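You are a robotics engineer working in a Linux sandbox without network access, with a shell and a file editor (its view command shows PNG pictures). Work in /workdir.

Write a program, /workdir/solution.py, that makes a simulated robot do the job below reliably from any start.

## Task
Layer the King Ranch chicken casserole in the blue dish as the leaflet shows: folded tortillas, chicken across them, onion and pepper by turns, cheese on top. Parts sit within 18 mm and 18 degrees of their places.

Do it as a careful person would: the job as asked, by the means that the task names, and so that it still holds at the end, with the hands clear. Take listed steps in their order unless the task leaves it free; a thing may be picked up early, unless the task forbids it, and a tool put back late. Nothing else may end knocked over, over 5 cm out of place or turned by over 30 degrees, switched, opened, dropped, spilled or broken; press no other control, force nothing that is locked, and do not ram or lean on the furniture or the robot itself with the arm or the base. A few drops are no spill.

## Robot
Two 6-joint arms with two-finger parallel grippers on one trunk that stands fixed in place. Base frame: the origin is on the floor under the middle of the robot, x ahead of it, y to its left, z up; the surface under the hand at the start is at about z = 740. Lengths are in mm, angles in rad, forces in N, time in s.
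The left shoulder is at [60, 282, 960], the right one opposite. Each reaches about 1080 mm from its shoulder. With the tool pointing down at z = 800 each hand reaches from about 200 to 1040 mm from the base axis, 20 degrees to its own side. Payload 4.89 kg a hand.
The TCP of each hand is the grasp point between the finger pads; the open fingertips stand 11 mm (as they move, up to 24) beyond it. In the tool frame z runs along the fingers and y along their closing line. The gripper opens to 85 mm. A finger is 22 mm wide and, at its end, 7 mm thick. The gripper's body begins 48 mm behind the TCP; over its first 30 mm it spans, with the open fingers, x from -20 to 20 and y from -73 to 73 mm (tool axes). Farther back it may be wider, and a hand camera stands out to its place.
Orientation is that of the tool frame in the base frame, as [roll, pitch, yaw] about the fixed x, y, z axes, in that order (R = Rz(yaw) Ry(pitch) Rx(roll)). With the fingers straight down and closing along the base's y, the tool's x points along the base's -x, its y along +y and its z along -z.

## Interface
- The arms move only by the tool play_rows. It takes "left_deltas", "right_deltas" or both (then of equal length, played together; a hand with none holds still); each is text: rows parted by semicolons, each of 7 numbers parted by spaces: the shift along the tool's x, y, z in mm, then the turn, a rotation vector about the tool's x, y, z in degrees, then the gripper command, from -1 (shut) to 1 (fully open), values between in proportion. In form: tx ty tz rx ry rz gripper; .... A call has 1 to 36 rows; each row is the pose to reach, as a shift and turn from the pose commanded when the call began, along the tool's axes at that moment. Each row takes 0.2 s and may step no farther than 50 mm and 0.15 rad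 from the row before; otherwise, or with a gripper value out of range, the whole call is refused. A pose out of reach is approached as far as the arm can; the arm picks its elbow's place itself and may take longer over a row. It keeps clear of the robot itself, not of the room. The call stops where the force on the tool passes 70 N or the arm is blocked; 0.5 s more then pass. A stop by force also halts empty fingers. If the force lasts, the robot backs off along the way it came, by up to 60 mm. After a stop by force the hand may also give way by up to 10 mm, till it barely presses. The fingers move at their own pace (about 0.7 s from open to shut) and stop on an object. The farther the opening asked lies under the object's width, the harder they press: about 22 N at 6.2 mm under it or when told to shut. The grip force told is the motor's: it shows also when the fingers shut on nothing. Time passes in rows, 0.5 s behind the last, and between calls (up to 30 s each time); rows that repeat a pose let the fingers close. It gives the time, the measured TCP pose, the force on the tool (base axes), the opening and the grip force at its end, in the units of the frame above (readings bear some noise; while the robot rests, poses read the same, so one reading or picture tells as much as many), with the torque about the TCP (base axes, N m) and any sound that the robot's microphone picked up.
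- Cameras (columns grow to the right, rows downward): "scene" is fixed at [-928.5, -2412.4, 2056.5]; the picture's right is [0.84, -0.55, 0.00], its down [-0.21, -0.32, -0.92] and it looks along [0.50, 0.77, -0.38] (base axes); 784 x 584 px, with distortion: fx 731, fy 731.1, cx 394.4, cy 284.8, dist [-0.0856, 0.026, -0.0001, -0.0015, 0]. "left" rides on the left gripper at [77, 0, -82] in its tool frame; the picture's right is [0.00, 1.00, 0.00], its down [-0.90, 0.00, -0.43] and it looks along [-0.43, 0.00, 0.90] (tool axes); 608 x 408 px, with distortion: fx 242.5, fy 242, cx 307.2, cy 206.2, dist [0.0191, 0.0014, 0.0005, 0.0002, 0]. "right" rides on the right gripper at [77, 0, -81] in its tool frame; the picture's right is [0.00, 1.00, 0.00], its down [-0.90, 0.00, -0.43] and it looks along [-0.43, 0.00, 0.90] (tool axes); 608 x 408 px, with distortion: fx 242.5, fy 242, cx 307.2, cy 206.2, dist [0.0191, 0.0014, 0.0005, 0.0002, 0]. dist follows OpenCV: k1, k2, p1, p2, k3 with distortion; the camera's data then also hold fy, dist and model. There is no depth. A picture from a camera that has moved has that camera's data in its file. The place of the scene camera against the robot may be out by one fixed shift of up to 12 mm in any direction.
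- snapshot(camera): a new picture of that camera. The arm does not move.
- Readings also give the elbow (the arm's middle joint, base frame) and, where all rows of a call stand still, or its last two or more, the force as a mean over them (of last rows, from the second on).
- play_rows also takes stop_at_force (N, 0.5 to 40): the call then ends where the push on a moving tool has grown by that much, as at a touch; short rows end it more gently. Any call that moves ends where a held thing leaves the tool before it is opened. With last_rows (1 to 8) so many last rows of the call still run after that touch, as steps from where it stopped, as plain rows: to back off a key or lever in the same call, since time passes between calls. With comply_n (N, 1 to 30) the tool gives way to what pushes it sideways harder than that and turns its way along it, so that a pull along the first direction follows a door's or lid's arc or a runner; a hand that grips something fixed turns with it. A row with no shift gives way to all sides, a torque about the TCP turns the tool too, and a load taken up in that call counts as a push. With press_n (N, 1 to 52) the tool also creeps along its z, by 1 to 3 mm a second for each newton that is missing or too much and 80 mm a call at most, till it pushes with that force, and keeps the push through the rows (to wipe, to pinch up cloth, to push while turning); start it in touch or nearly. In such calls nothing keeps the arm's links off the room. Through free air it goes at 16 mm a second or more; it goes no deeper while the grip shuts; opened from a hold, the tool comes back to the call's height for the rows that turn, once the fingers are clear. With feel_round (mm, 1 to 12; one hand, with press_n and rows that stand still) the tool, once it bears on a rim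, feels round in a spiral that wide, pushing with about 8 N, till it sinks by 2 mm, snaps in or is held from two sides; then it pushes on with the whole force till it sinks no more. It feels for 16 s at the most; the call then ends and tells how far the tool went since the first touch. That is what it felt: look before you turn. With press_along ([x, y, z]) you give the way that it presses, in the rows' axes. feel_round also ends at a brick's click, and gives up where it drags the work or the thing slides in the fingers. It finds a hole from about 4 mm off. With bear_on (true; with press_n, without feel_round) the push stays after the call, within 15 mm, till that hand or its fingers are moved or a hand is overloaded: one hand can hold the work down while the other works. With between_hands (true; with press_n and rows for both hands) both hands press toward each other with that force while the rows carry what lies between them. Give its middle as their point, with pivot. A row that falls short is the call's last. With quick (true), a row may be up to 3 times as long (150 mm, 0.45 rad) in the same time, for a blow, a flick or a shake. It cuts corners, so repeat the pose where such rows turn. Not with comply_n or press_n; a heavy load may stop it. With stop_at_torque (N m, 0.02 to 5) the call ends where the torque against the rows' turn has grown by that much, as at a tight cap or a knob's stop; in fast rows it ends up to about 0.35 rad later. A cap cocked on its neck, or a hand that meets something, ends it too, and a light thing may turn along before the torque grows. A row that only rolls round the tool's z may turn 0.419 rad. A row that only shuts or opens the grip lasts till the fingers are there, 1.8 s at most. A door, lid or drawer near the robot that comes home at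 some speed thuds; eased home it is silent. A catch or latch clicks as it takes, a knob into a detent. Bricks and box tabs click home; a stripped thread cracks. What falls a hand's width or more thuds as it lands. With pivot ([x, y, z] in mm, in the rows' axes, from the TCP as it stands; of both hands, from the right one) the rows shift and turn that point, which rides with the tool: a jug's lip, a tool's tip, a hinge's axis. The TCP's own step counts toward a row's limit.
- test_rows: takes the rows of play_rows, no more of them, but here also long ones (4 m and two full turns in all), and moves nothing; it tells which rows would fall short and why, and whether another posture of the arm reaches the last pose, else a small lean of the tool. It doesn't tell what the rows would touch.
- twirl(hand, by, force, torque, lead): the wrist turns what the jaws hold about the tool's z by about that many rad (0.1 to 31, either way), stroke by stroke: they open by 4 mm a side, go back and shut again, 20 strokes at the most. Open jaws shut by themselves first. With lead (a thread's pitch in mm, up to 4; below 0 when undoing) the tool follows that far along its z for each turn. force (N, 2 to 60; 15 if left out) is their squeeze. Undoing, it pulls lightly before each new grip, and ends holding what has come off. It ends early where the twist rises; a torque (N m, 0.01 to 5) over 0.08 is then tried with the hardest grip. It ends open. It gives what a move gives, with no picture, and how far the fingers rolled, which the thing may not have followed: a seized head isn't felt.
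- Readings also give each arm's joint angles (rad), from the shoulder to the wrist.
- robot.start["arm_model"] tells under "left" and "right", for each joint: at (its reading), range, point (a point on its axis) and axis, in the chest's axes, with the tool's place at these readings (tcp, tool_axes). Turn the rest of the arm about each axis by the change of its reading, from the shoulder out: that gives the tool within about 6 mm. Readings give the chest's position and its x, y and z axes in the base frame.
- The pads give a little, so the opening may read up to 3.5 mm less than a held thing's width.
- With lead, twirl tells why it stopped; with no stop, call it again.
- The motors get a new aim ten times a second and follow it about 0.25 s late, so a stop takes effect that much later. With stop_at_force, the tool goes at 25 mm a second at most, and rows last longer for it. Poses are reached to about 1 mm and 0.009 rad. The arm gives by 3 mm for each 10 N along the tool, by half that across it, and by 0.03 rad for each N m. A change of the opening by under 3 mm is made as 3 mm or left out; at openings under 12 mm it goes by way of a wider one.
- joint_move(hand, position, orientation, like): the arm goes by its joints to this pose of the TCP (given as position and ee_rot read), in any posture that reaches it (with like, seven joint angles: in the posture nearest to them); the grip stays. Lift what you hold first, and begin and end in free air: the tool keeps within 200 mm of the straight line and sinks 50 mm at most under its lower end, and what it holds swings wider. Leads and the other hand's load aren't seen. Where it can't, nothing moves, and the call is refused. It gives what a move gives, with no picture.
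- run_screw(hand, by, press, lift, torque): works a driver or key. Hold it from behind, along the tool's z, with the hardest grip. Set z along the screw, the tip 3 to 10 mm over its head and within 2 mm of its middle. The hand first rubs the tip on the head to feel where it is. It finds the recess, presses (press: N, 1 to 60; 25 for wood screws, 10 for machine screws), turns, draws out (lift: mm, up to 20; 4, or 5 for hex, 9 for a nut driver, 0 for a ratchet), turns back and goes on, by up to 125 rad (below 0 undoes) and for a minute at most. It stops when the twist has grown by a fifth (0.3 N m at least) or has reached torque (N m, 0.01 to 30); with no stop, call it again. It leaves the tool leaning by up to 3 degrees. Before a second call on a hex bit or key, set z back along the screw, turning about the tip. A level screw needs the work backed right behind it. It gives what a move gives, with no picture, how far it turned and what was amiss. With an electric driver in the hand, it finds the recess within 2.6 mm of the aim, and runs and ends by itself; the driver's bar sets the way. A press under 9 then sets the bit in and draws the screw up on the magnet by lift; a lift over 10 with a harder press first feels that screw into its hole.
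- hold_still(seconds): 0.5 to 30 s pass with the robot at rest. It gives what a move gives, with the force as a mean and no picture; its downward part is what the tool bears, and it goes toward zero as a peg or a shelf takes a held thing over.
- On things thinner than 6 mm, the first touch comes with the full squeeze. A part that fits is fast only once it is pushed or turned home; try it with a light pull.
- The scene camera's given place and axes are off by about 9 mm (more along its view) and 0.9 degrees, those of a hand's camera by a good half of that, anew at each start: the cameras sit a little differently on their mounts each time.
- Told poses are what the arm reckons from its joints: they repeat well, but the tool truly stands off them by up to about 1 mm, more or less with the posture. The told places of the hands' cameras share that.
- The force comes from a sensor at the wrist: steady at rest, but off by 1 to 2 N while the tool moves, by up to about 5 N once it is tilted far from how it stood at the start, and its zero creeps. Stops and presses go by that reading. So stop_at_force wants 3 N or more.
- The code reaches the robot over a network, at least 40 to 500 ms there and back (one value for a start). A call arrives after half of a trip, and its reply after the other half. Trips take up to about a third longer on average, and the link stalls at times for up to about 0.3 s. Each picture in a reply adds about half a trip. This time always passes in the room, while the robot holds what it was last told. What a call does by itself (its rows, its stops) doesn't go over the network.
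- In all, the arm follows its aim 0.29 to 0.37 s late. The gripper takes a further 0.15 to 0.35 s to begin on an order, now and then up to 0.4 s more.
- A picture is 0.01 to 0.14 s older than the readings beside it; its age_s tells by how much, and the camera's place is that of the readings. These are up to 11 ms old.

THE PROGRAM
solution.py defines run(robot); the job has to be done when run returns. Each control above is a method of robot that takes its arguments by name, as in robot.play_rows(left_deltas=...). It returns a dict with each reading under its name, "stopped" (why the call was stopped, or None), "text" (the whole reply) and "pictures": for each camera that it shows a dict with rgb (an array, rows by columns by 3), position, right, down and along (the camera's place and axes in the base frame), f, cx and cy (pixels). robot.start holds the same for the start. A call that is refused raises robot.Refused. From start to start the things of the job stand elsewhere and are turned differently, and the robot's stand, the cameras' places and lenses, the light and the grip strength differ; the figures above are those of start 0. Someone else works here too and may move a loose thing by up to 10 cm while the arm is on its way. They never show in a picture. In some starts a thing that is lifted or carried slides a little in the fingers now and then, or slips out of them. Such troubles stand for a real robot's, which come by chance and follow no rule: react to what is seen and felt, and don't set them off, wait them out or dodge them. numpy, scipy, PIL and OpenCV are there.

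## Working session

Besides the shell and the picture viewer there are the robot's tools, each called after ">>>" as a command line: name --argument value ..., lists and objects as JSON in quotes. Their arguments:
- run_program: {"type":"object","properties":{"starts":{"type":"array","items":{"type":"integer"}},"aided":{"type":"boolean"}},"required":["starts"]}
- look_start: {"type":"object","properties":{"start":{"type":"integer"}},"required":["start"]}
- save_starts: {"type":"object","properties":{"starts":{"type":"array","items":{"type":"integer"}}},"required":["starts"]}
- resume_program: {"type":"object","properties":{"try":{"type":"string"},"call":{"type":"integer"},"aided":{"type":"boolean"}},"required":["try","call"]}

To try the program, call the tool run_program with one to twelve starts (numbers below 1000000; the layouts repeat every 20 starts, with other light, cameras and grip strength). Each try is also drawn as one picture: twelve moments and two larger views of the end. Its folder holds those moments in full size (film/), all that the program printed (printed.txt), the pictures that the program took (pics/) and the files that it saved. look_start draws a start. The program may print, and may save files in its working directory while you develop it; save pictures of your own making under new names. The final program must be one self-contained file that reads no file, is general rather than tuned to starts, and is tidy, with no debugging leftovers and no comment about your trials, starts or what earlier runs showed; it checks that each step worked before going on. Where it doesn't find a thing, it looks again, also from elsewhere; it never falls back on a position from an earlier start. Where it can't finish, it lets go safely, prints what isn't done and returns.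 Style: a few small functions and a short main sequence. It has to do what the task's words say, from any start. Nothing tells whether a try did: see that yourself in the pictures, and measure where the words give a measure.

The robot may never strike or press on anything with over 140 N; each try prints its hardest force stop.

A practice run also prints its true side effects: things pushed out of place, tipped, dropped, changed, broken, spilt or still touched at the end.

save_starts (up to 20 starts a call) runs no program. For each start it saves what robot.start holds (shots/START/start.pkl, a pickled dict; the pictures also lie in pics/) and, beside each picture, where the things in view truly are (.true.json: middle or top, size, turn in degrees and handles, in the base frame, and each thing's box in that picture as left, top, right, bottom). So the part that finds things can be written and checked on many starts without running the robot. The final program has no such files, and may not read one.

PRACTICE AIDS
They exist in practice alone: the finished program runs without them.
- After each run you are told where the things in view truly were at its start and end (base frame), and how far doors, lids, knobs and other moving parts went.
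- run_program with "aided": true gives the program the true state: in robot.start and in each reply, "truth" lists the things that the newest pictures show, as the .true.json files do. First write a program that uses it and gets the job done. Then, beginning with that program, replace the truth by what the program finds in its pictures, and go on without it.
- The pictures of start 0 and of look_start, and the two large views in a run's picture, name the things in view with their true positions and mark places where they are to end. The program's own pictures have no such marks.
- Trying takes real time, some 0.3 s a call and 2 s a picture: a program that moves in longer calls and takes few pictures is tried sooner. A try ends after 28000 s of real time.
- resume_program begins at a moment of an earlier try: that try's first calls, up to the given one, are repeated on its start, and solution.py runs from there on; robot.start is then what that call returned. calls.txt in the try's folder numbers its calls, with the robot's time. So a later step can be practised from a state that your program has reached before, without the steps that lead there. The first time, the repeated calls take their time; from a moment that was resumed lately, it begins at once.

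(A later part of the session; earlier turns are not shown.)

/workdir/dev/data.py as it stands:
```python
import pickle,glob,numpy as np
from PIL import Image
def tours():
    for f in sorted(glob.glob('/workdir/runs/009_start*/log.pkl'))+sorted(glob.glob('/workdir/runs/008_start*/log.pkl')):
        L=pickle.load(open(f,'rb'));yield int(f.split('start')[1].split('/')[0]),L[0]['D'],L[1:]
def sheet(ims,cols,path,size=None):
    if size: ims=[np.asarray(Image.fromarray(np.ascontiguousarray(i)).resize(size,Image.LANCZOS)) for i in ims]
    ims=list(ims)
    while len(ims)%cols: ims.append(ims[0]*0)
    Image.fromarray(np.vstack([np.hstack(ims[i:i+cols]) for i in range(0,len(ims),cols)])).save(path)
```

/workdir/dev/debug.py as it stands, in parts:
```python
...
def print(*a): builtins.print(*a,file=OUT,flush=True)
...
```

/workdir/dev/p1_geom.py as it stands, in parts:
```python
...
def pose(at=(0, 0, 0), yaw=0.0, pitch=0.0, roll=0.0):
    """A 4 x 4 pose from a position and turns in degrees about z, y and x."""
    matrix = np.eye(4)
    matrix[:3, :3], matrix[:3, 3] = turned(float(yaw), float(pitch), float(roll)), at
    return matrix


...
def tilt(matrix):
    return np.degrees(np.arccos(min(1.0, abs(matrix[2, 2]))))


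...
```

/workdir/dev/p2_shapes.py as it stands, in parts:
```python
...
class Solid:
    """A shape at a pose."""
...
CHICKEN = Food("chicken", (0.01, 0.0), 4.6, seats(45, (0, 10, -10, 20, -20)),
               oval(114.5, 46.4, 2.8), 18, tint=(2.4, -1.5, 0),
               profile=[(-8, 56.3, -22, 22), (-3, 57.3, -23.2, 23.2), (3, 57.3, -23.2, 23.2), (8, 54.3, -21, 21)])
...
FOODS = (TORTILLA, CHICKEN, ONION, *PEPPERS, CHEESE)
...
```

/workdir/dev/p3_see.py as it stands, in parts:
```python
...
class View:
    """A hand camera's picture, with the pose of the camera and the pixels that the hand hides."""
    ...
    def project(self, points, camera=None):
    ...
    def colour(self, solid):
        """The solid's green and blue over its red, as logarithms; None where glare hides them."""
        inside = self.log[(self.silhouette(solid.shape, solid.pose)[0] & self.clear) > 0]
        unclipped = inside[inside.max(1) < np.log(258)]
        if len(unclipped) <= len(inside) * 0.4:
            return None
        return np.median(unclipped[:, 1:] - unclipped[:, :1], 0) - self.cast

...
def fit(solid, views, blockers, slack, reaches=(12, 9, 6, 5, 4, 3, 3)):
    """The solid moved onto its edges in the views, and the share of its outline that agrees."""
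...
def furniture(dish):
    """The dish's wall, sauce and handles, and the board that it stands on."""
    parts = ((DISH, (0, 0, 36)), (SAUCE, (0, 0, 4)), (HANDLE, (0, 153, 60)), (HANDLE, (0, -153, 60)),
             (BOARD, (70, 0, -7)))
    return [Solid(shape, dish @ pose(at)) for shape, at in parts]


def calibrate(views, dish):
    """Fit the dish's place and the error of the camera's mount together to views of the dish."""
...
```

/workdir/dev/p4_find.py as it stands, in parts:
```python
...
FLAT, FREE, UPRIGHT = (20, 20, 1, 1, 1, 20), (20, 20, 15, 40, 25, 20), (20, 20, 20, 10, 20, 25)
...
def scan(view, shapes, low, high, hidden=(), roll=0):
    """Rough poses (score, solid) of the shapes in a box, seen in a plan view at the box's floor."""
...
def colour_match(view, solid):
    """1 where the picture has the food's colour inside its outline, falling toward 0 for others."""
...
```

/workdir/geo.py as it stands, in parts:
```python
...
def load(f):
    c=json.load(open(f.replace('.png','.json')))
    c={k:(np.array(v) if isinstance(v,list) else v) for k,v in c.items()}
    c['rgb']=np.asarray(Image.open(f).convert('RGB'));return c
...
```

View /workdir/runs/042_start169/film.png

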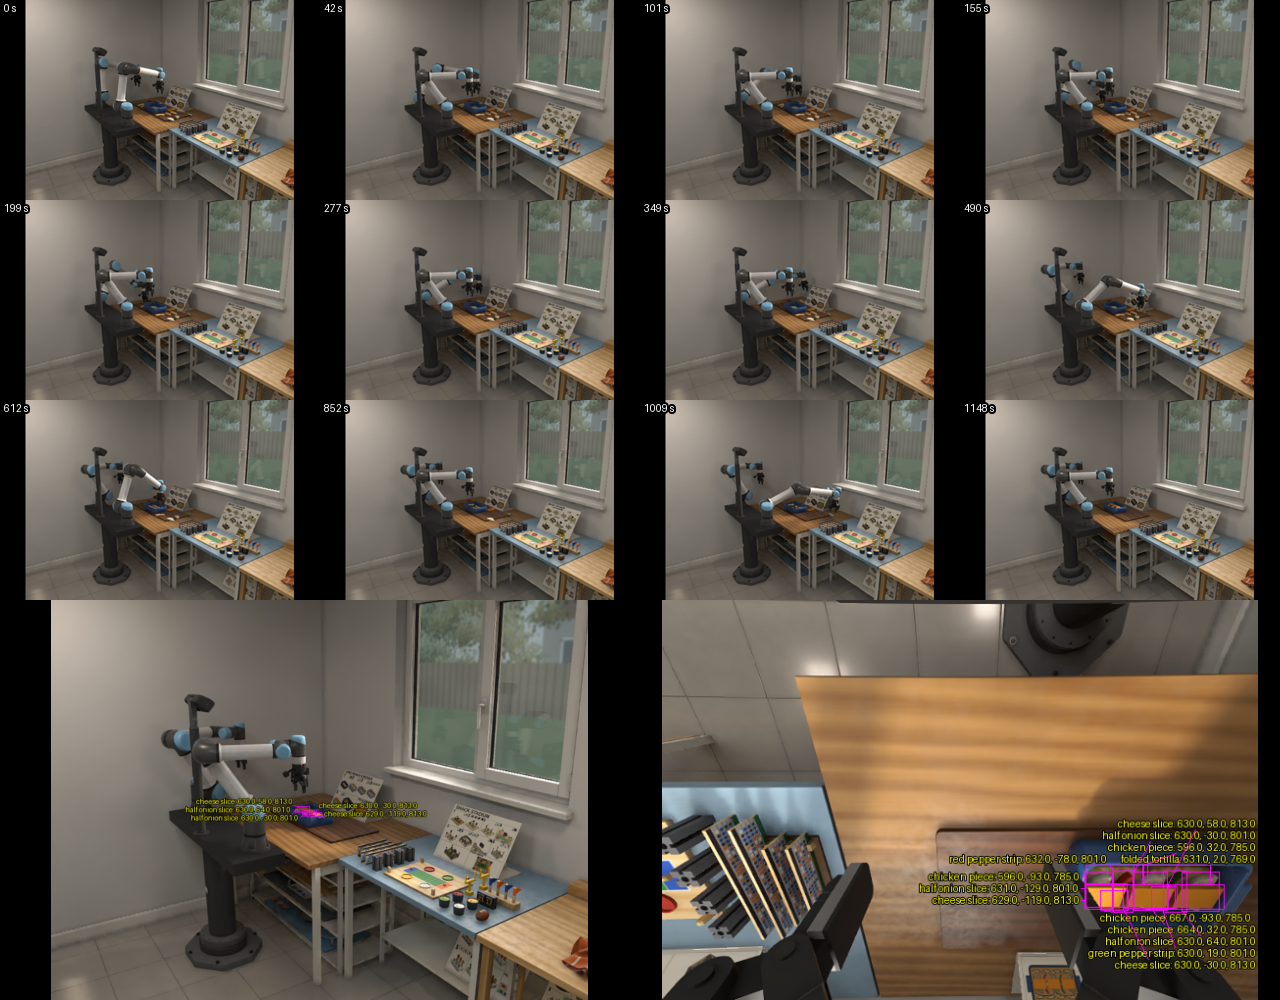

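>>> run_program --starts '[170,171,172,173,174,175,176,177,178,179]'

```text
start 170: the program ran to its end; ended at 977 s after 393 calls; force stops 0; side effects: none; picture: runs/043_start170/film.png
truly, at the start (base frame, mm): folded tortilla middle [565.0, 245.0, 761.0], turned -90.0 degrees; folded tortilla middle [565.0, 325.0, 761.0], turned -90.0 degrees; folded tortilla middle [735.0, 245.0, 761.0], turned -90.0 degrees; folded tortilla middle [819.0, 395.0, 761.0], turned 36.0 degrees; chicken piece middle [530.0, -236.0, 763.0], turned -90.0 degrees; chicken piece middle [610.0, -236.0, 763.0], turned -90.0 degrees; chicken piece middle [708.0, -238.0, 763.0], turned -92.0 degrees; chicken piece middle [827.0, -241.0, 763.0], turned 1.0 degrees; half onion slice middle [563.0, -390.0, 761.0], turned 20.0 degrees; half onion slice middle [659.0, -402.0, 757.0], turned -22.0 degrees; half onion slice middle [816.0, -405.0, 757.0], turned -10.0 degrees; green pepper strip middle [535.0, 405.0, 761.0], turned 44.0 degrees; red pepper strip middle [674.0, 409.0, 761.0], turned -142.0 degrees; cheese slice middle [727.0, 121.0, 759.0], turned 0.0 degrees; cheese slice middle [785.0, 20.0, 759.0], turned -90.0 degrees; cheese slice middle [803.0, -177.0, 759.0], turned 6.0 degrees
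truly, at the end (base frame, mm): folded tortilla middle [580.0, -13.0, 769.0], turned -91.0 degrees; folded tortilla middle [580.0, 53.0, 769.0], turned -90.0 degrees; folded tortilla middle [579.0, 114.0, 769.0], turned -90.0 degrees; folded tortilla middle [580.0, -71.0, 769.0], turned -90.0 degrees; chicken piece middle [545.0, -42.0, 785.0], turned -90.0 degrees; chicken piece middle [613.0, 83.0, 785.0], turned -90.0 degrees; chicken piece middle [614.0, -43.0, 785.0], turned -91.0 degrees; chicken piece middle [545.0, 84.0, 785.0], turned 90.0 degrees; half onion slice middle [579.0, 20.0, 801.0], turned -90.0 degrees; half onion slice middle [580.0, -79.0, 801.0], turned -90.0 degrees; half onion slice middle [578.0, 118.0, 801.0], turned -90.0 degrees; green pepper strip middle [581.0, 68.0, 801.0], turned -90.0 degrees; red pepper strip middle [580.0, -27.0, 801.0], turned -90.0 degrees; cheese slice middle [579.0, 109.0, 813.0], turned 90.0 degrees; cheese slice middle [579.0, -69.0, 813.0], turned -90.0 degrees; cheese slice middle [579.0, 22.0, 813.0], turned 90.0 degrees

start 171: the program ran to its end; ended at 1009 s after 384 calls; force stops 0; side effects: none; picture: runs/043_start171/film.png
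truly, at the start (base frame, mm): folded tortilla middle [565.0, 245.0, 761.0], turned -90.0 degrees; folded tortilla middle [519.0, 408.0, 761.0], turned -11.0 degrees; folded tortilla middle [735.0, 245.0, 761.0], turned -90.0 degrees; folded tortilla middle [735.0, 325.0, 761.0], turned -90.0 degrees; chicken piece middle [435.0, -73.0, 749.0], turned 84.0 degrees; chicken piece middle [610.0, -236.0, 763.0], turned -90.0 degrees; chicken piece middle [690.0, -236.0, 763.0], turned -90.0 degrees; chicken piece middle [770.0, -236.0, 763.0], turned -90.0 degrees; half onion slice middle [439.0, -251.0, 754.0], turned 113.0 degrees; half onion slice middle [646.0, -382.0, 761.0], turned -29.0 degrees; half onion slice middle [730.0, -363.0, 761.0], turned 3.0 degrees; green pepper strip middle [436.0, 178.0, 747.0], turned 176.0 degrees; red pepper strip middle [775.0, 440.0, 759.0], turned -175.0 degrees; cheese slice middle [743.0, 156.0, 759.0], turned -118.0 degrees; cheese slice middle [761.0, 46.0, 759.0], turned -108.0 degrees; cheese slice middle [775.0, -106.0, 759.0], turned 90.0 degrees
truly, at the end (base frame, mm): folded tortilla middle [581.0, -11.0, 769.0], turned -90.0 degrees; folded tortilla middle [580.0, 116.0, 769.0], turned -90.0 degrees; folded tortilla middle [580.0, 52.0, 769.0], turned -90.0 degrees; folded tortilla middle [580.0, -74.0, 769.0], turned -90.0 degrees; chicken piece middle [545.0, -42.0, 785.0], turned 90.0 degrees; chicken piece middle [612.0, -42.0, 785.0], turned -89.0 degrees; chicken piece middle [546.0, 82.0, 785.0], turned -90.0 degrees; chicken piece middle [613.0, 83.0, 785.0], turned -90.0 degrees; half onion slice middle [578.0, -77.0, 801.0], turned -90.0 degrees; half onion slice middle [579.0, 115.0, 801.0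], turned -90.0 degrees; half onion slice middle [579.0, 20.0, 801.0], turned -90.0 degrees; green pepper strip middle [581.0, 68.0, 801.0], turned -90.0 degrees; red pepper strip middle [581.0, -25.0, 801.0], turned -91.0 degrees; cheese slice middle [580.0, 20.0, 813.0], turned -90.0 degrees; cheese slice middle [580.0, 108.0, 813.0], turned -90.0 degrees; cheese slice middle [580.0, -68.0, 813.0], turned 90.0 degrees

start 172: the program ran to its end; ended at 953 s after 379 calls; force stops 0; side effects: none; picture: runs/043_start172/film.png
truly, at the start (base frame, mm): folded tortilla middle [615.0, 195.0, 761.0], turned -90.0 degrees; folded tortilla middle [615.0, 275.0, 761.0], turned -90.0 degrees; folded tortilla middle [785.0, 195.0, 761.0], turned -90.0 degrees; folded tortilla middle [865.0, 341.0, 761.0], turned 15.0 degrees; chicken piece middle [541.0, -292.0, 763.0], turned -150.0 degrees; chicken piece middle [660.0, -286.0, 763.0], turned -90.0 degrees; chicken piece middle [740.0, -286.0, 763.0], turned -90.0 degrees; chicken piece middle [842.0, -287.0, 763.0], turned -46.0 degrees; half onion slice middle [565.0, -433.0, 761.0], turned 156.0 degrees; half onion slice middle [739.0, -454.0, 757.0], turned -11.0 degrees; half onion slice middle [834.0, -449.0, 759.0], turned 47.0 degrees; green pepper strip middle [590.0, 374.0, 761.0], turned -67.0 degrees; red pepper strip middle [727.0, 392.0, 757.0], turned -117.0 degrees; cheese slice middle [835.0, 78.0, 759.0], turned -90.0 degrees; cheese slice middle [843.0, -5.0, 759.0], turned -10.0 degrees; cheese slice middle [859.0, -95.0, 759.0], turned -8.0 degrees
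truly, at the end (base frame, mm): folded tortilla middle [631.0, -63.0, 769.0], turned -91.0 degrees; folded tortilla middle [630.0, 2.0, 769.0], turned -90.0 degrees; folded tortilla middle [631.0, -125.0, 769.0], turned -90.0 degrees; folded tortilla middle [631.0, 61.0, 769.0], turned -89.0 degrees; chicken piece middle [664.0, 31.0, 785.0], turned -89.0 degrees; chicken piece middle [596.0, 32.0, 785.0], turned -90.0 degrees; chicken piece middle [596.0, -91.0, 785.0], turned -90.0 degrees; chicken piece middle [664.0, -93.0, 785.0], turned -89.0 degrees; half onion slice middle [629.0, 68.0, 801.0], turned -90.0 degrees; half onion slice middle [629.0, -29.0, 801.0], turned -90.0 degrees; half onion slice middle [630.0, -127.0, 801.0], turned -90.0 degrees; green pepper strip middle [631.0, 17.0, 801.0], turned -90.0 degrees; red pepper strip middle [627.0, -82.0, 801.0], turned -91.0 degrees; cheese slice middle [630.0, -30.0, 813.0], turned -90.0 degrees; cheese slice middle [630.0, 58.0, 813.0], turned -90.0 degrees; cheese slice middle [629.0, -118.0, 813.0], turned -90.0 degrees

start 173: the program ran to its end; ended at 1468 s after 520 calls; force stops 0; side effects: none; picture: runs/043_start173/film.png
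truly, at the start (base frame, mm): folded tortilla middle [615.0, 245.0, 761.0], turned -90.0 degrees; folded tortilla middle [615.0, 325.0, 761.0], turned -90.0 degrees; folded tortilla middle [785.0, 245.0, 761.0], turned -90.0 degrees; folded tortilla middle [896.0, 371.0, 755.0], turned 0.0 degrees; chicken piece middle [533.0, -207.0, 763.0], turned -13.0 degrees; chicken piece middle [660.0, -236.0, 763.0], turned -90.0 degrees; chicken piece middle [740.0, -236.0, 763.0], turned -90.0 degrees; chicken piece middle [856.0, -237.0, 763.0], turned 176.0 degrees; half onion slice middle [543.0, -398.0, 758.0], turned -121.0 degrees; half onion slice middle [689.0, -399.0, 758.0], turned -157.0 degrees; half onion slice middle [840.0, -327.0, 761.0], turned -40.0 degrees; green pepper strip middle [640.0, 452.0, 752.0], turned 169.0 degrees; red pepper strip middle [745.0, 405.0, 761.0], turned -104.0 degrees; cheese slice middle [804.0, 159.0, 759.0], turned 137.0 degrees; cheese slice middle [792.0, 33.0, 759.0], turned -84.0 degrees; cheese slice middle [823.0, -151.0, 759.0], turned 79.0 degrees
truly, at the end (base frame, mm): folded tortilla middle [631.0, 53.0, 769.0], turned -90.0 degrees; folded tortilla middle [630.0, -74.0, 769.0], turned -90.0 degrees; folded tortilla middle [631.0, 112.0, 769.0], turned -91.0 degrees; folded tortilla middle [631.0, -14.0, 769.0], turned -90.0 degrees; chicken piece middle [664.0, 83.0, 785.0], turned -91.0 degrees; chicken piece middle [597.0, 82.0, 785.0], turned -90.0 degrees; chicken piece middle [664.0, -42.0, 785.0], turned -90.0 degrees; chicken piece middle [596.0, -41.0, 785.0], turned -89.0 degrees; half onion slice middle [631.0, 20.0, 801.0], turned -90.0 degrees; half onion slice middle [630.0, -77.0, 801.0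], turned -89.0 degrees; half onion slice middle [630.0, 114.0, 801.0], turned -90.0 degrees; green pepper strip middle [630.0, 66.0, 801.0], turned -91.0 degrees; red pepper strip middle [630.0, -27.0, 801.0], turned -89.0 degrees; cheese slice middle [630.0, -69.0, 813.0], turned 90.0 degrees; cheese slice middle [630.0, 20.0, 813.0], turned -90.0 degrees; cheese slice middle [632.0, 107.0, 813.0], turned 89.0 degrees

start 174: the program ran to its end; ended at 827 s after 376 calls; force stops 0; side effects: none; picture: runs/043_start174/film.png
truly, at the start (base frame, mm): folded tortilla middle [565.0, 295.0, 761.0], turned -90.0 degrees; folded tortilla middle [520.0, 463.0, 761.0], turned -115.0 degrees; folded tortilla middle [735.0, 295.0, 761.0], turned -90.0 degrees; folded tortilla middle [735.0, 375.0, 761.0], turned -90.0 degrees; chicken piece middle [438.0, -274.0, 749.0], turned -89.0 degrees; chicken piece middle [610.0, -186.0, 763.0], turned -90.0 degrees; chicken piece middle [690.0, -186.0, 763.0], turned -90.0 degrees; chicken piece middle [770.0, -186.0, 763.0], turned -90.0 degrees; half onion slice middle [432.0, -156.0, 753.0], turned 140.0 degrees; half onion slice middle [665.0, -331.0, 761.0], turned -153.0 degrees; half onion slice middle [796.0, -316.0, 761.0], turned 59.0 degrees; green pepper strip middle [458.0, 290.0, 747.0], turned 179.0 degrees; red pepper strip middle [698.0, 489.0, 758.0], turned -131.0 degrees; cheese slice middle [803.0, 198.0, 759.0], turned 131.0 degrees; cheese slice middle [785.0, 70.0, 759.0], turned -90.0 degrees; cheese slice middle [763.0, -67.0, 759.0], turned -168.0 degrees
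truly, at the end (base frame, mm): folded tortilla middle [581.0, 39.0, 769.0], turned -90.0 degrees; folded tortilla middle [580.0, 164.0, 769.0], turned -90.0 degrees; folded tortilla middle [581.0, -21.0, 769.0], turned -91.0 degrees; folded tortilla middle [581.0, 103.0, 769.0], turned -90.0 degrees; chicken piece middle [547.0, 7.0, 785.0], turned -90.0 degrees; chicken piece middle [546.0, 131.0, 785.0], turned -90.0 degrees; chicken piece middle [613.0, 7.0, 785.0], turned -90.0 degrees; chicken piece middle [615.0, 132.0, 785.0], turned -90.0 degrees; half onion slice middle [581.0, 71.0, 801.0], turned -90.0 degrees; half onion slice middle [582.0, 166.0, 801.0], turned -91.0 degrees; half onion slice middle [580.0, -27.0, 801.0], turned -89.0 degrees; green pepper strip middle [579.0, 119.0, 801.0], turned -90.0 degrees; red pepper strip middle [581.0, 23.0, 801.0], turned -89.0 degrees; cheese slice middle [578.0, 69.0, 813.0], turned 89.0 degrees; cheese slice middle [580.0, -18.0, 813.0], turned -90.0 degrees; cheese slice middle [580.0, 158.0, 813.0], turned -91.0 degrees

start 175: the program ran to its end; ended at 2023 s after 732 calls; force stops 0; side effects: none; picture: runs/043_start175/film.png
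truly, at the start (base frame, mm): folded tortilla middle [565.0, 245.0, 761.0], turned -90.0 degrees; folded tortilla middle [565.0, 325.0, 761.0], turned -90.0 degrees; folded tortilla middle [735.0, 245.0, 761.0], turned -90.0 degrees; folded tortilla middle [735.0, 325.0, 761.0], turned -90.0 degrees; chicken piece middle [492.0, -264.0, 763.0], turned -179.0 degrees; chicken piece middle [610.0, -236.0, 763.0], turned -90.0 degrees; chicken piece middle [690.0, -236.0, 763.0], turned -90.0 degrees; chicken piece middle [781.0, -211.0, 763.0], turned -123.0 degrees; half onion slice middle [507.0, -379.0, 761.0], turned -47.0 degrees; half onion slice middle [642.0, -379.0, 761.0], turned -173.0 degrees; half onion slice middle [768.0, -348.0, 761.0], turned -90.0 degrees; green pepper strip middle [516.0, 435.0, 758.0], turned 17.0 degrees; red pepper strip middle [768.0, 424.0, 759.0], turned 50.0 degrees; cheese slice middle [732.0, 149.0, 759.0], turned -41.0 degrees; cheese slice middle [785.0, 34.0, 759.0], turned 32.0 degrees; cheese slice middle [739.0, -75.0, 759.0], turned -99.0 degrees
truly, at the end (base frame, mm): folded tortilla middle [581.0, -11.0, 769.0], turned -90.0 degrees; folded tortilla middle [580.0, 113.0, 769.0], turned -90.0 degrees; folded tortilla middle [580.0, 53.0, 769.0], turned -90.0 degrees; folded tortilla middle [580.0, -72.0, 769.0], turned -90.0 degrees; chicken piece middle [544.0, -44.0, 785.0], turned 91.0 degrees; chicken piece middle [613.0, 82.0, 785.0], turned -89.0 degrees; chicken piece middle [545.0, 81.0, 785.0], turned -89.0 degrees; chicken piece middle [613.0, -41.0, 785.0], turned -89.0 degrees; half onion slice middle [580.0, -78.0, 801.0], turned -90.0 degrees; half onion slice middle [578.0, 19.0, 801.0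], turned -91.0 degrees; half onion slice middle [581.0, 117.0, 801.0], turned -90.0 degrees; green pepper strip middle [579.0, 72.0, 801.0], turned -94.0 degrees; red pepper strip middle [578.0, -27.0, 801.0], turned -87.0 degrees; cheese slice middle [578.0, -69.0, 813.0], turned -90.0 degrees; cheese slice middle [579.0, 109.0, 813.0], turned 90.0 degrees; cheese slice middle [580.0, 21.0, 813.0], turned -90.0 degrees

start 176: the program ran to its end; ended at 1963 s after 699 calls; force stops 0; side effects: none; picture: runs/043_start176/film.png
truly, at the start (base frame, mm): folded tortilla middle [577.0, 249.0, 761.0], turned -90.0 degrees; folded tortilla middle [565.0, 325.0, 761.0], turned -90.0 degrees; folded tortilla middle [735.0, 245.0, 761.0], turned -90.0 degrees; folded tortilla middle [780.0, 412.0, 761.0], turned 41.0 degrees; chicken piece middle [455.0, -362.0, 760.0], turned 1.0 degrees; chicken piece middle [610.0, -236.0, 763.0], turned -90.0 degrees; chicken piece middle [690.0, -236.0, 763.0], turned -90.0 degrees; chicken piece middle [770.0, -236.0, 763.0], turned -90.0 degrees; half onion slice middle [448.0, -214.0, 756.0], turned 21.0 degrees; half onion slice middle [610.0, -387.0, 761.0], turned -140.0 degrees; half onion slice middle [771.0, -378.0, 761.0], turned -62.0 degrees; green pepper strip middle [565.0, 395.0, 761.0], turned -90.0 degrees; red pepper strip middle [673.0, 412.0, 761.0], turned -4.0 degrees; cheese slice middle [785.0, 128.0, 759.0], turned -90.0 degrees; cheese slice middle [727.0, 24.0, 759.0], turned 4.0 degrees; cheese slice middle [755.0, -82.0, 759.0], turned -79.0 degrees
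truly, at the end (base frame, mm): folded tortilla middle [581.0, -13.0, 769.0], turned -90.0 degrees; folded tortilla middle [579.0, 52.0, 769.0], turned -90.0 degrees; folded tortilla middle [580.0, 113.0, 769.0], turned -90.0 degrees; folded tortilla middle [580.0, -75.0, 769.0], turned -90.0 degrees; chicken piece middle [455.0, -362.0, 760.0], turned 1.0 degrees; chicken piece middle [545.0, 82.0, 785.0], turned -90.0 degrees; chicken piece middle [614.0, 82.0, 785.0], turned -90.0 degrees; chicken piece middle [614.0, -43.0, 785.0], turned -91.0 degrees; half onion slice middle [448.0, -214.0, 756.0], turned 21.0 degrees; half onion slice middle [610.0, -387.0, 761.0], turned -140.0 degrees; half onion slice middle [771.0, -378.0, 761.0], turned -62.0 degrees; green pepper strip middle [565.0, 395.0, 761.0], turned -90.0 degrees; red pepper strip middle [673.0, 412.0, 761.0], turned -4.0 degrees; cheese slice middle [785.0, 128.0, 759.0], turned -90.0 degrees; cheese slice middle [727.0, 24.0, 759.0], turned 4.0 degrees; cheese slice middle [755.0, -82.0, 759.0], turned -79.0 degrees
Not finished: no chicken could be brought to its place. Still to be laid: chicken, onion, green pepper, red pepper, cheese.

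start 177: the program ran to its end; ended at 823 s after 359 calls; force stops 0; side effects: none; picture: runs/043_start177/film.png
truly, at the start (base frame, mm): folded tortilla middle [565.0, 345.0, 761.0], turned -90.0 degrees; folded tortilla middle [565.0, 425.0, 761.0], turned -90.0 degrees; folded tortilla middle [735.0, 345.0, 761.0], turned -90.0 degrees; folded tortilla middle [769.0, 527.0, 761.0], turned -2.0 degrees; chicken piece middle [530.0, -136.0, 763.0], turned -90.0 degrees; chicken piece middle [610.0, -136.0, 763.0], turned -90.0 degrees; chicken piece middle [690.0, -136.0, 763.0], turned -90.0 degrees; chicken piece middle [770.0, -136.0, 763.0], turned -90.0 degrees; half onion slice middle [448.0, -223.0, 754.0], turned 155.0 degrees; half onion slice middle [645.0, -268.0, 761.0], turned 145.0 degrees; half onion slice middle [824.0, -265.0, 761.0], turned -104.0 degrees; green pepper strip middle [539.0, 522.0, 761.0], turned -36.0 degrees; red pepper strip middle [667.0, 521.0, 761.0], turned 153.0 degrees; cheese slice middle [796.0, 255.0, 759.0], turned 176.0 degrees; cheese slice middle [785.0, 120.0, 759.0], turned -90.0 degrees; cheese slice middle [817.0, 13.0, 759.0], turned 103.0 degrees
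truly, at the end (base frame, mm): folded tortilla middle [580.0, 88.0, 769.0], turned -91.0 degrees; folded tortilla middle [580.0, 28.0, 769.0], turned -90.0 degrees; folded tortilla middle [580.0, 152.0, 769.0], turned -90.0 degrees; folded tortilla middle [580.0, 213.0, 769.0], turned -89.0 degrees; chicken piece middle [613.0, 58.0, 785.0], turned -90.0 degrees; chicken piece middle [545.0, 182.0, 785.0], turned -90.0 degrees; chicken piece middle [545.0, 58.0, 785.0], turned -90.0 degrees; chicken piece middle [614.0, 182.0, 785.0], turned -90.0 degrees; half onion slice middle [579.0, 119.0, 801.0], turned -90.0 degrees; half onion slice middle [578.0, 20.0, 801.0], turned -91.0 degrees; half onion slice middle [581.0, 216.0, 801.0], turned -90.0 degrees; green pepper strip middle [580.0, 168.0, 801.0], turned -90.0 degrees; red pepper strip middle [581.0, 70.0, 801.0], turned -90.0 degrees; cheese slice middle [580.0, 121.0, 813.0], turned -90.0 degrees; cheese slice middle [579.0, 32.0, 813.0], turned -90.0 degrees; cheese slice middle [579.0, 208.0, 813.0], turned 90.0 degrees

start 178: the program ran to its end; ended at 834 s after 359 calls; force stops 0; side effects: none; picture: runs/043_start178/film.png
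truly, at the start (base frame, mm): folded tortilla middle [615.0, 295.0, 761.0], turned -90.0 degrees; folded tortilla middle [615.0, 375.0, 761.0], turned -90.0 degrees; folded tortilla middle [785.0, 295.0, 761.0], turned -90.0 degrees; folded tortilla middle [849.0, 464.0, 761.0], turned -128.0 degrees; chicken piece middle [580.0, -186.0, 763.0], turned -90.0 degrees; chicken piece middle [660.0, -186.0, 763.0], turned -90.0 degrees; chicken piece middle [740.0, -186.0, 763.0], turned -90.0 degrees; chicken piece middle [892.0, -208.0, 761.0], turned -166.0 degrees; half onion slice middle [502.0, -338.0, 756.0], turned -120.0 degrees; half onion slice middle [696.0, -352.0, 757.0], turned -49.0 degrees; half onion slice middle [810.0, -343.0, 760.0], turned -174.0 degrees; green pepper strip middle [566.0, 439.0, 761.0], turned -75.0 degrees; red pepper strip middle [663.0, 475.0, 761.0], turned 25.0 degrees; cheese slice middle [785.0, 184.0, 759.0], turned 90.0 degrees; cheese slice middle [795.0, 84.0, 759.0], turned 38.0 degrees; cheese slice middle [861.0, -55.0, 759.0], turned 105.0 degrees
truly, at the end (base frame, mm): folded tortilla middle [630.0, 39.0, 769.0], turned -90.0 degrees; folded tortilla middle [630.0, 164.0, 769.0], turned -90.0 degrees; folded tortilla middle [630.0, 103.0, 769.0], turned -90.0 degrees; folded tortilla middle [631.0, -23.0, 769.0], turned -90.0 degrees; chicken piece middle [664.0, 132.0, 785.0], turned -89.0 degrees; chicken piece middle [663.0, 7.0, 785.0], turned -90.0 degrees; chicken piece middle [595.0, 132.0, 785.0], turned -90.0 degrees; chicken piece middle [594.0, 9.0, 785.0], turned -88.0 degrees; half onion slice middle [629.0, 167.0, 801.0], turned -90.0 degrees; half onion slice middle [631.0, 69.0, 801.0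], turned -90.0 degrees; half onion slice middle [629.0, -29.0, 801.0], turned -90.0 degrees; green pepper strip middle [629.0, 118.0, 801.0], turned -90.0 degrees; red pepper strip middle [630.0, 20.0, 801.0], turned -90.0 degrees; cheese slice middle [630.0, 70.0, 813.0], turned 89.0 degrees; cheese slice middle [629.0, 159.0, 813.0], turned 90.0 degrees; cheese slice middle [629.0, -18.0, 813.0], turned 90.0 degrees

start 179: the program ran to its end; ended at 1238 s after 501 calls; force stops 0; side effects: none; picture: runs/043_start179/film.png
truly, at the start (base frame, mm): folded tortilla middle [615.0, 195.0, 761.0], turned -90.0 degrees; folded tortilla middle [615.0, 275.0, 761.0], turned -90.0 degrees; folded tortilla middle [820.0, 173.0, 761.0], turned -100.0 degrees; folded tortilla middle [785.0, 275.0, 761.0], turned -90.0 degrees; chicken piece middle [537.0, -285.0, 763.0], turned -107.0 degrees; chicken piece middle [660.0, -286.0, 763.0], turned -90.0 degrees; chicken piece middle [740.0, -286.0, 763.0], turned -90.0 degrees; chicken piece middle [820.0, -286.0, 763.0], turned -90.0 degrees; half onion slice middle [551.0, -441.0, 761.0], turned 46.0 degrees; half onion slice middle [665.0, -413.0, 761.0], turned -166.0 degrees; half onion slice middle [793.0, -399.0, 761.0], turned 82.0 degrees; green pepper strip middle [575.0, 377.0, 761.0], turned -104.0 degrees; red pepper strip middle [759.0, 377.0, 761.0], turned -9.0 degrees; cheese slice middle [770.0, 39.0, 759.0], turned -96.0 degrees; cheese slice middle [793.0, -56.0, 759.0], turned 154.0 degrees; cheese slice middle [873.0, -165.0, 759.0], turned -95.0 degrees
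truly, at the end (base frame, mm): folded tortilla middle [631.0, -62.0, 769.0], turned -90.0 degrees; folded tortilla middle [630.0, 64.0, 769.0], turned -90.0 degrees; folded tortilla middle [631.0, 2.0, 769.0], turned -90.0 degrees; folded tortilla middle [630.0, -122.0, 769.0], turned -90.0 degrees; chicken piece middle [666.0, 33.0, 785.0], turned -91.0 degrees; chicken piece middle [596.0, -92.0, 785.0], turned -90.0 degrees; chicken piece middle [665.0, -92.0, 785.0], turned -92.0 degrees; chicken piece middle [596.0, 32.0, 785.0], turned -90.0 degrees; half onion slice middle [632.0, -30.0, 801.0], turned -90.0 degrees; half onion slice middle [631.0, -130.0, 801.0], turned -90.0 degrees; half onion slice middle [631.0, 66.0, 801.0], turned -90.0 degrees; green pepper strip middle [631.0, 18.0, 801.0], turned -90.0 degrees; red pepper strip middle [630.0, -81.0, 801.0], turned -90.0 degrees; cheese slice middle [629.0, -30.0, 813.0], turned -90.0 degrees; cheese slice middle [630.0, -118.0, 813.0], turned 90.0 degrees; cheese slice middle [631.0, 58.0, 813.0], turned -89.0 degrees
```

```bash
cd /workdir/runs/043_start176; ls pics | wc -l; ls pics | head -5; cat printed.txt; cat /tmp/mont.py; awk '{print $4}' calls.txt | sort | uniq -c; cat /workdir/dev/kit.py /workdir/dev/lib.py; cmp /workdir/solution.py solution.py && echo same
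```

```text
642
000_left.json
000_left.png
000_right.json
000_right.png
000_scene.json
Not finished: no chicken could be brought to its place. Still to be laid: chicken, onion, green pepper, red pepper, cheese.
import json,glob,re,sys,numpy as np
from PIL import Image, ImageDraw
a,b=int(sys.argv[1]),int(sys.argv[2])
fs=sorted(glob.glob('pics/*_right.png')+glob.glob('pics/*_left.png'))
sel=[f for f in fs if a<=int(f[5:8])<=b]
for f in sel:
    j=json.load(open(f[:-4]+'.json'));print(f[5:9]+f[9],*np.round(j['position']).astype(int).tolist(),end='; ')
W=Image.new('RGB',(304*6,204*((len(sel)+5)//6)))
for i,f in enumerate(sel):
    im=Image.open(f).convert('RGB').rotate(180).resize((304,204));ImageDraw.Draw(im).text((5,5),f[5:-4],fill=(255,0,0));W.paste(im,(304*(i%6),204*(i//6)))
W.save('/tmp/m.png')
    381 play_rows
    318 snapshot
import sys,time
from lib import *
from PIL import Image
class R: start={'chest position':[0,0,960],**{s+k:v for s in('left','right') for k,v in (('_position',np.zeros(3)),('_ee_rot',np.zeros(3)),('_gripper_width',85),('_gripper_force',0))}}
def kit(l):
    K=Kitchen(R);K.dish=l['dish'];K.fixed=furniture(K.dish)+[Solid(LEAFLET,l['leaflet'])]+des(l['done']);K.parts=des(l['parts']);K.arms[1].wall=K.dish[1,3]+630
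    h,layer=RECIPE[{0:0,4:1,8:2,13:3,16:3}[len(l['done'])]];K.places=[Solid(shape,K.dish@pose((x,y,h+shape.height/2),yaw)) for shape,x,y,yaw in layer];return K
def ready_views(L):
    l=[x for x in L if x['tag']!='get_ready'][0];G=[x for x in L if x['tag']=='get_ready'][1:]
    last={s:[x for x in L if x['side']==s and x['tag']!='get_ready'] for s in('left','right')}
    V=[]
    for x in G:
        if not last[x['side']]: continue
        z=last[x['side']][0];V.append(View(x['pic'],pose(-z['bias'])@x['T'],min(x['w'],85),z['corr'],z['cast'],z['bias']))
    return V,l['dish'],l
import glob,os
for _f in sorted(glob.glob('/workdir/dev/p[0-9]_*.py')): exec(compile(open(_f).read(),_f,'exec'))
from data import *
def mk(l,corr=(np.eye(4),0)):
    T=l['T'] if 'T' in l else np.vstack([np.c_[l['R'],l['p']],[0,0,0,1]])
    return View(l['pic'],T,l['w'],*corr)
def draw(view,solids,z=1,col=(0,255,0),dim=True):
    im=view.picture['rgb'].astype(np.float32)
    im=np.clip(im*min(2,200/np.percentile(im,97)),0,255).astype(np.uint8)
    if dim: im[view.clear==0]=im[view.clear==0]*0.7+np.array([0,0,60])
    im=cv2.resize(im,None,fx=z,fy=z,interpolation=cv2.INTER_CUBIC)
    for s in solids:
        m,_=view.silhouette(s.shape,s.pose)
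        for c in cv2.findContours(m,cv2.RETR_EXTERNAL,cv2.CHAIN_APPROX_NONE)[0]:
            for p in c[::3,0]: cv2.circle(im,(int((p[0]+.5)*z),int((p[1]+.5)*z)),max(0,z-1),col,-1)
    return im[::-1,::-1].copy()
KIND={'folded tortilla':TORTILLA,'chicken piece':CHICKEN,'half onion slice':ONION,'green pepper strip':GREEN_PEPPER,'red pepper strip':RED_PEPPER,'cheese slice':CHEESE}
NAME={v:k for k,v in KIND.items()}
def tsolid(t):
    sh=KIND[t['name']]
    return Solid(sh,pose(t['centre'],t['yaw']+(90 if sh not in(CHICKEN,CHEESE) else 0)))
def alltruth(L):
    seen={}
    for l in L:
        for t in l['truth']:
            if t['name'] in KIND: seen.setdefault((t['name'],tuple(np.round(np.array(t['centre'])/1))),t)
    return list(seen.values())
np.set_printoptions(precision=1,suppress=True,linewidth=200)
def closeups():
    C=pickle.load(open('/workdir/dev/corr.pkl','rb'))
    for s,D,L in tours():
        F=furniture(pose(D-[0,0,8]));G={}
        for l in L:
            if l['tag'][0]=='close': G.setdefault((l['side'],l['tag'][1],tuple(l['tag'][2])),[]).append(l)
        for (side,name,c),ls in G.items():
            ts=[t for t in ls[0]['truth'] if t['name']==name]
            if not ts: continue
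            t=min(ts,key=lambda t:np.linalg.norm(np.subtract(t['centre'],c)))
            if np.linalg.norm(np.subtract(t['centre'],c))>5: continue
            yield s,side,t,[mk(l,C[s,side]) for l in ls],F
def crop(v,solids,centre,r=75,z=3,dim=False):
    im=draw(v,[],z,dim=dim)[::-1,::-1].copy()
    for so in solids:
        m,px=v.silhouette(so.shape,so.pose)
        for c in cv2.findContours(m,cv2.RETR_EXTERNAL,cv2.CHAIN_APPROX_NONE)[0]:
            for p in c[::3,0]: cv2.circle(im,(int((p[0]+.5)*z),int((p[1]+.5)*z)),1,(0,255,255),-1)
    u,w=(v.project(np.array(centre,float))*z).astype(int);R=r*z
    im=np.pad(im,((R,R),(R,R),(0,0)));u=np.clip(u,0,608*z);w=np.clip(w,0,408*z)
    return im[w:w+2*R,u:u+2*R][::-1,::-1].copy()
def mv(l):
    return View(l['pic'],l['T'],min(l['w'],85),l['corr'],l['cast'],l['bias'])
FN={f.name:f for f in FOODS}
def des(ps): return [Solid(FN[n],p) for n,p in ps]
def runlog(name): return pickle.load(open('/workdir/runs/%s/log.pkl'%name,'rb'))
same
```

```bash
cd /workdir/runs/043_start176; python3 - <<'EOF'
import json,glob,numpy as np
fs=sorted(glob.glob('pics/*_right.png')+glob.glob('pics/*_left.png'))
out=[]
for f in fs:
    j=json.load(open(f[:-4]+'.json'));out.append(f[5:9]+f[9]+' '+' '.join(map(str,np.round(j['position']).astype(int))))
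print('; '.join(out[:110]))
print(json.load(open(fs[20][:-4]+'.json')))
EOF
```

```text
000_l 497 251 1129; 000_r 626 -264 1098; 004_r 544 41 1160; 006_r 526 21 1064; 009_r 501 -13 1103; 012_r 502 56 1104; 014_r 696 22 1092; 017_r 695 -280 1092; 019_r 465 -278 1092; 022_r 466 22 1092; 026_l 529 20 1062; 028_l 503 -15 1103; 031_l 504 55 1103; 033_l 699 19 1090; 036_l 700 320 1091; 038_l 469 320 1091; 041_l 470 19 1090; 044_l 700 303 954; 046_l 699 182 954; 048_l 629 242 954; 051_l 658 244 898; 057_l 502 76 953; 063_l 529 74 998; 066_l 529 -37 997; 069_l 744 436 958; 071_l 745 348 954; 073_l 674 410 955; 076_l 830 352 898; 082_l 502 -39 952; 088_l 530 73 998; 090_l 529 -37 997; 093_l 528 382 954; 095_l 530 262 954; 097_l 459 322 954; 099_l 487 324 897; 102_l 529 384 954; 104_l 530 262 953; 106_l 459 324 953; 108_l 529 384 997; 111_l 530 262 998; 113_l 494 324 1132; 115_l 530 73 998; 118_l 529 -36 998; 120_l 430 20 1032; 122_l 509 19 1083; 125_l 610 368 953; 127_l 609 248 952; 129_l 540 309 952; 131_l 583 312 898; 137_l 518 42 970; 143_l 529 74 997; 145_l 529 -36 998; 147_l 541 307 951; 149_l 543 188 953; 151_l 471 246 954; 154_l 499 253 899; 159_l 503 -13 950; 165_l 529 73 998; 167_l 530 -36 998; 169_l 530 74 999; 171_l 528 -36 997; 173_l 430 19 1032; 175_l 509 19 1084; 178_l 769 159 1091; 180_l 768 449 1091; 182_l 569 448 1091; 184_l 570 158 1089; 186_l 350 448 1091; 188_l 349 160 1092; 192_r 769 -119 1091; 194_r 768 -409 1090; 196_r 568 -409 1092; 198_r 568 -119 1092; 200_r 349 -409 1092; 202_r 347 -120 1093; 205_r 530 76 999; 207_r 528 -34 998; 209_r 428 21 1034; 211_r 508 20 1083; 214_r 708 -18 1091; 216_r 710 -309 1092; 218_r 408 -308 1093; 220_r 409 -19 1091; 223_l 711 61 1092; 225_l 711 348 1091; 228_l 410 350 1090; 230_l 408 59 1091; 233_r 654 -175 957; 235_r 654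 -295 957; 237_r 583 -234 957; 239_r 688 -312 899; 245_r 605 7 949; 250_r 530 76 1000; 252_r 527 -35 998; 254_r 573 -175 957; 256_r 573 -295 958; 259_r 504 -234 957; 261_r 608 -312 899; 266_r 553 7 950; 272_r 529 76 998; 274_r 529 -34 999; 276_r 733 -175 958; 278_r 732 -295 958; 280_r 662 -235 957; 282_r 768 -312 899; 287_r 605 -117 950; 293_r 528 76 998; 295_r 529 -34 999; 297_r 527 76 999; 299_r 529 -35 998
{'position': [657.8, 244.3, 897.7], 'right': [-0.0059, 1.0, -0.0081], 'down': [0.9036, 0.0088, 0.4282], 'along': [0.4282, -0.0048, -0.9037], 'f': 242.5, 'cx': 307.2, 'cy': 206.2, 'fy': 242.0, 'dist': [0.0191, 0.0014, 0.0005, 0.0002, 0], 'model': 'radial', 'age_s': 0.031}
```

```bash
cd /workdir/runs/043_start176; python3 - <<'EOF'
from PIL import Image
fs=['019_right','196_right','200_right','218_right']
W=Image.new('RGB',(1216,816))
for i,f in enumerate(fs): W.paste(Image.open('pics/%s.png'%f).convert('RGB').rotate(180),(608*(i%2),408*(i//2)))
W.save('/tmp/m.png')
EOF
```

```text
(no output)
```

View /tmp/m.png

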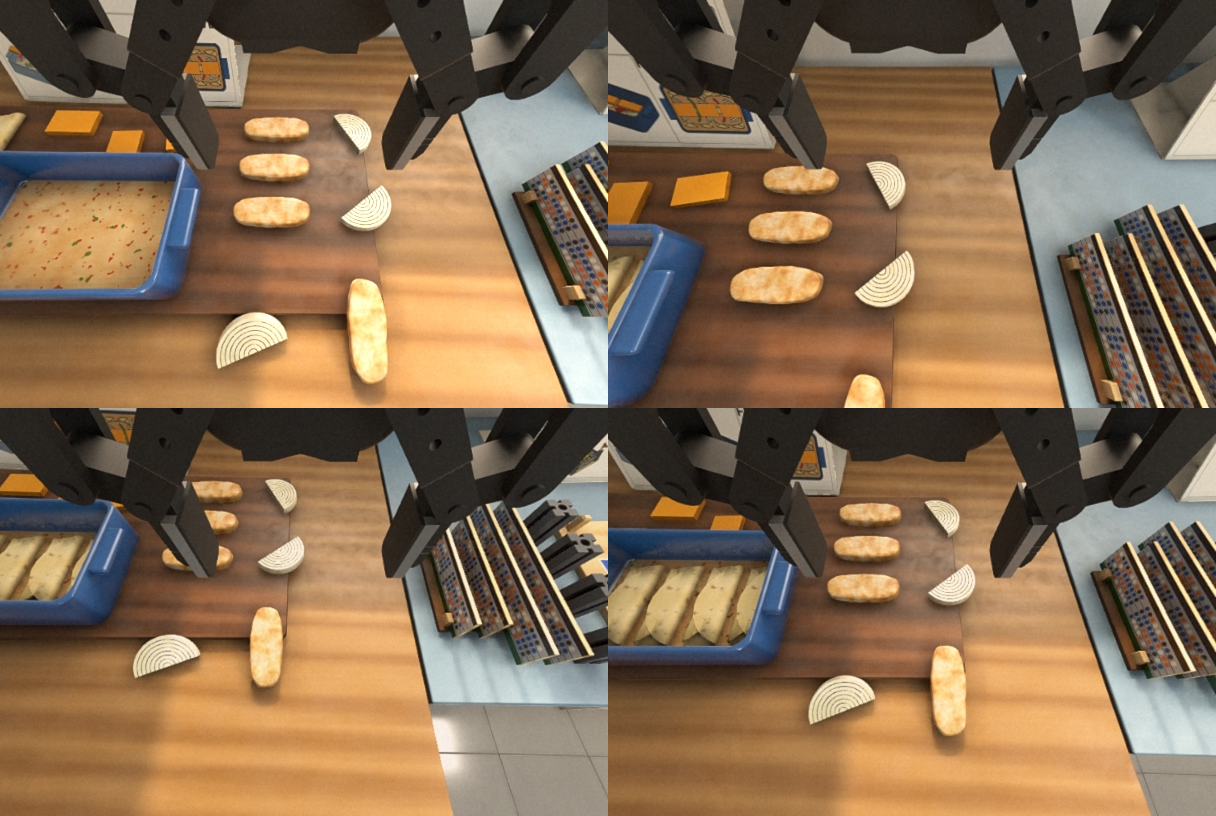

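```bash
cd /workdir/dev; cat > replay.py <<'EOF'
from kit import *
import json,glob
MOUNT=np.eye(4);MOUNT[:3,3]=(77,0,-81.5);MOUNT[:3,:3]=Rotation.from_matrix(np.c_[(0,1,0),(-.903,0,-.429),(-.429,0,.903)]).as_matrix()
def loadpic(f):
    j=json.load(open(f[:-4]+'.json'));j['rgb']=np.array(Image.open(f).convert('RGB'));return j
def pv(f,corr=np.eye(4),cast=np.zeros(2),bias=0,w=85):
    j=loadpic(f);T=pose(np.subtract(j['position'],bias));T[:3,:3]=Rotation.from_matrix(np.c_[j['right'],j['down'],j['along']]).as_matrix()
    return View(j,T@np.linalg.inv(MOUNT),w,corr,cast,bias)
def pics(run): return {int(os.path.basename(f)[:3]):f for f in sorted(glob.glob('/workdir/runs/%s/pics/*t.png'%run)) if not os.path.basename(f).startswith('000')}
def setup(run,D):
    P=pics(run);ks=sorted(P);out={};dish=None
    for side in('right','left'):
        k=[n for n in ks[1:16] if side in P[n]][:7]
        V=[pv(P[n]) for n in k];d,corr,sure=calibrate(V,pose(D))
        if dish is None: dish=d
        bias=d[:3,3]-dish[:3,3];V=[pv(P[n],corr,np.zeros(2),bias) for n in k]
        cast=next(c for c in (v.colour(furniture(dish)[1]) for v in V) if c is not None)
        out[side]=corr,cast,bias
    return P,dish,lambda n,w=85:pv(P[n],*out['left' if 'left' in P[n] else 'right'],w=w)
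EOF
cat > /tmp/e1.py <<'EOF'
import sys;sys.path.insert(0,'/workdir/dev')
from replay import *
P,dish,get=setup('043_start176',(580,20,754))
F=furniture(dish);c=np.array([455,-362,760.])
for n in (17,19,196,200,216,218):
    v=get(n)
    g=scan(v,FOODS,np.r_[c[:2]-100,763],c[:2]+100)
    print(n,[(round(float(s),2),x.shape.name,x.centre,round(float(colour_match(v,x)),2)) for s,x in g if np.linalg.norm(x.centre-c)<30][:4])
for ns in ((17,19),(196,200),(216,218),(218,),(19,)):
    V=[get(n) for n in ns]
    so=Solid(CHICKEN,pose(c,1,-8))
    print(ns,[ (round(float(r[1]),2),r[0].centre,round(tilt(r[0].pose))) for r in [fit(so,V,F[:1],FREE)]],[v.colour(so) for v in V],[round(float(colour_match(v,so)),2) for v in V])
ims=[]
for n in (19,200,218):
    v=get(n);so=Solid(CHICKEN,pose(c,1,-8));u,w=v.project(c).astype(int)
    ch=v.log@np.float32(CHICKEN.tint);ch=ch[max(w-75,0):w+75,u-60:u+60][::-1,::-1]
    ch=np.clip((ch-np.median(ch))*250+128,0,255).astype(np.uint8);ch=cv2.resize(ch,(360,450))
    rgb=cv2.resize(v.picture['rgb'][max(w-75,0):w+75,u-60:u+60][::-1,::-1],(360,450))
    ims.append(np.vstack([rgb,np.dstack([ch]*3)]))
Image.fromarray(np.hstack(ims)).save('/tmp/m.png')
EOF
python3 /tmp/e1.py
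```

```text
17 []
19 [(0.77, 'onion', array([ 451., -363.,  763.]), 0.95), (0.51, 'tortilla', array([ 439., -363.,  763.]), 0.2), (0.42, 'green pepper', array([ 469., -372.,  763.]), 0.0)]
196 []
200 [(0.76, 'onion', array([ 457., -366.,  763.]), 0.95), (0.55, 'chicken', array([ 454., -363.,  763.]), 0.95)]
216 []
218 [(0.74, 'onion', array([ 451., -363.,  763.]), 0.95), (0.4, 'tortilla', array([ 472., -363.,  763.]), 0.28)]
(17, 19) [(0.53, array([ 453.6, -361.4,  757.5]), 12)] [None, None] [0.95, 0.95]
(196, 200) [(0.92, array([ 454.5, -362.1,  758.6]), 11)] [None, array([0., 0.])] [0.95, 1.0]
(216, 218) [(0.68, array([ 453.7, -362.3,  756.6]), 21)] [None, None] [0.95, 0.95]
(218,) [(0.68, array([ 453.7, -362.3,  756.6]), 21)] [None] [0.95]
(19,) [(0.53, array([ 453.6, -361.4,  757.5]), 12)] [None] [0.95]
```

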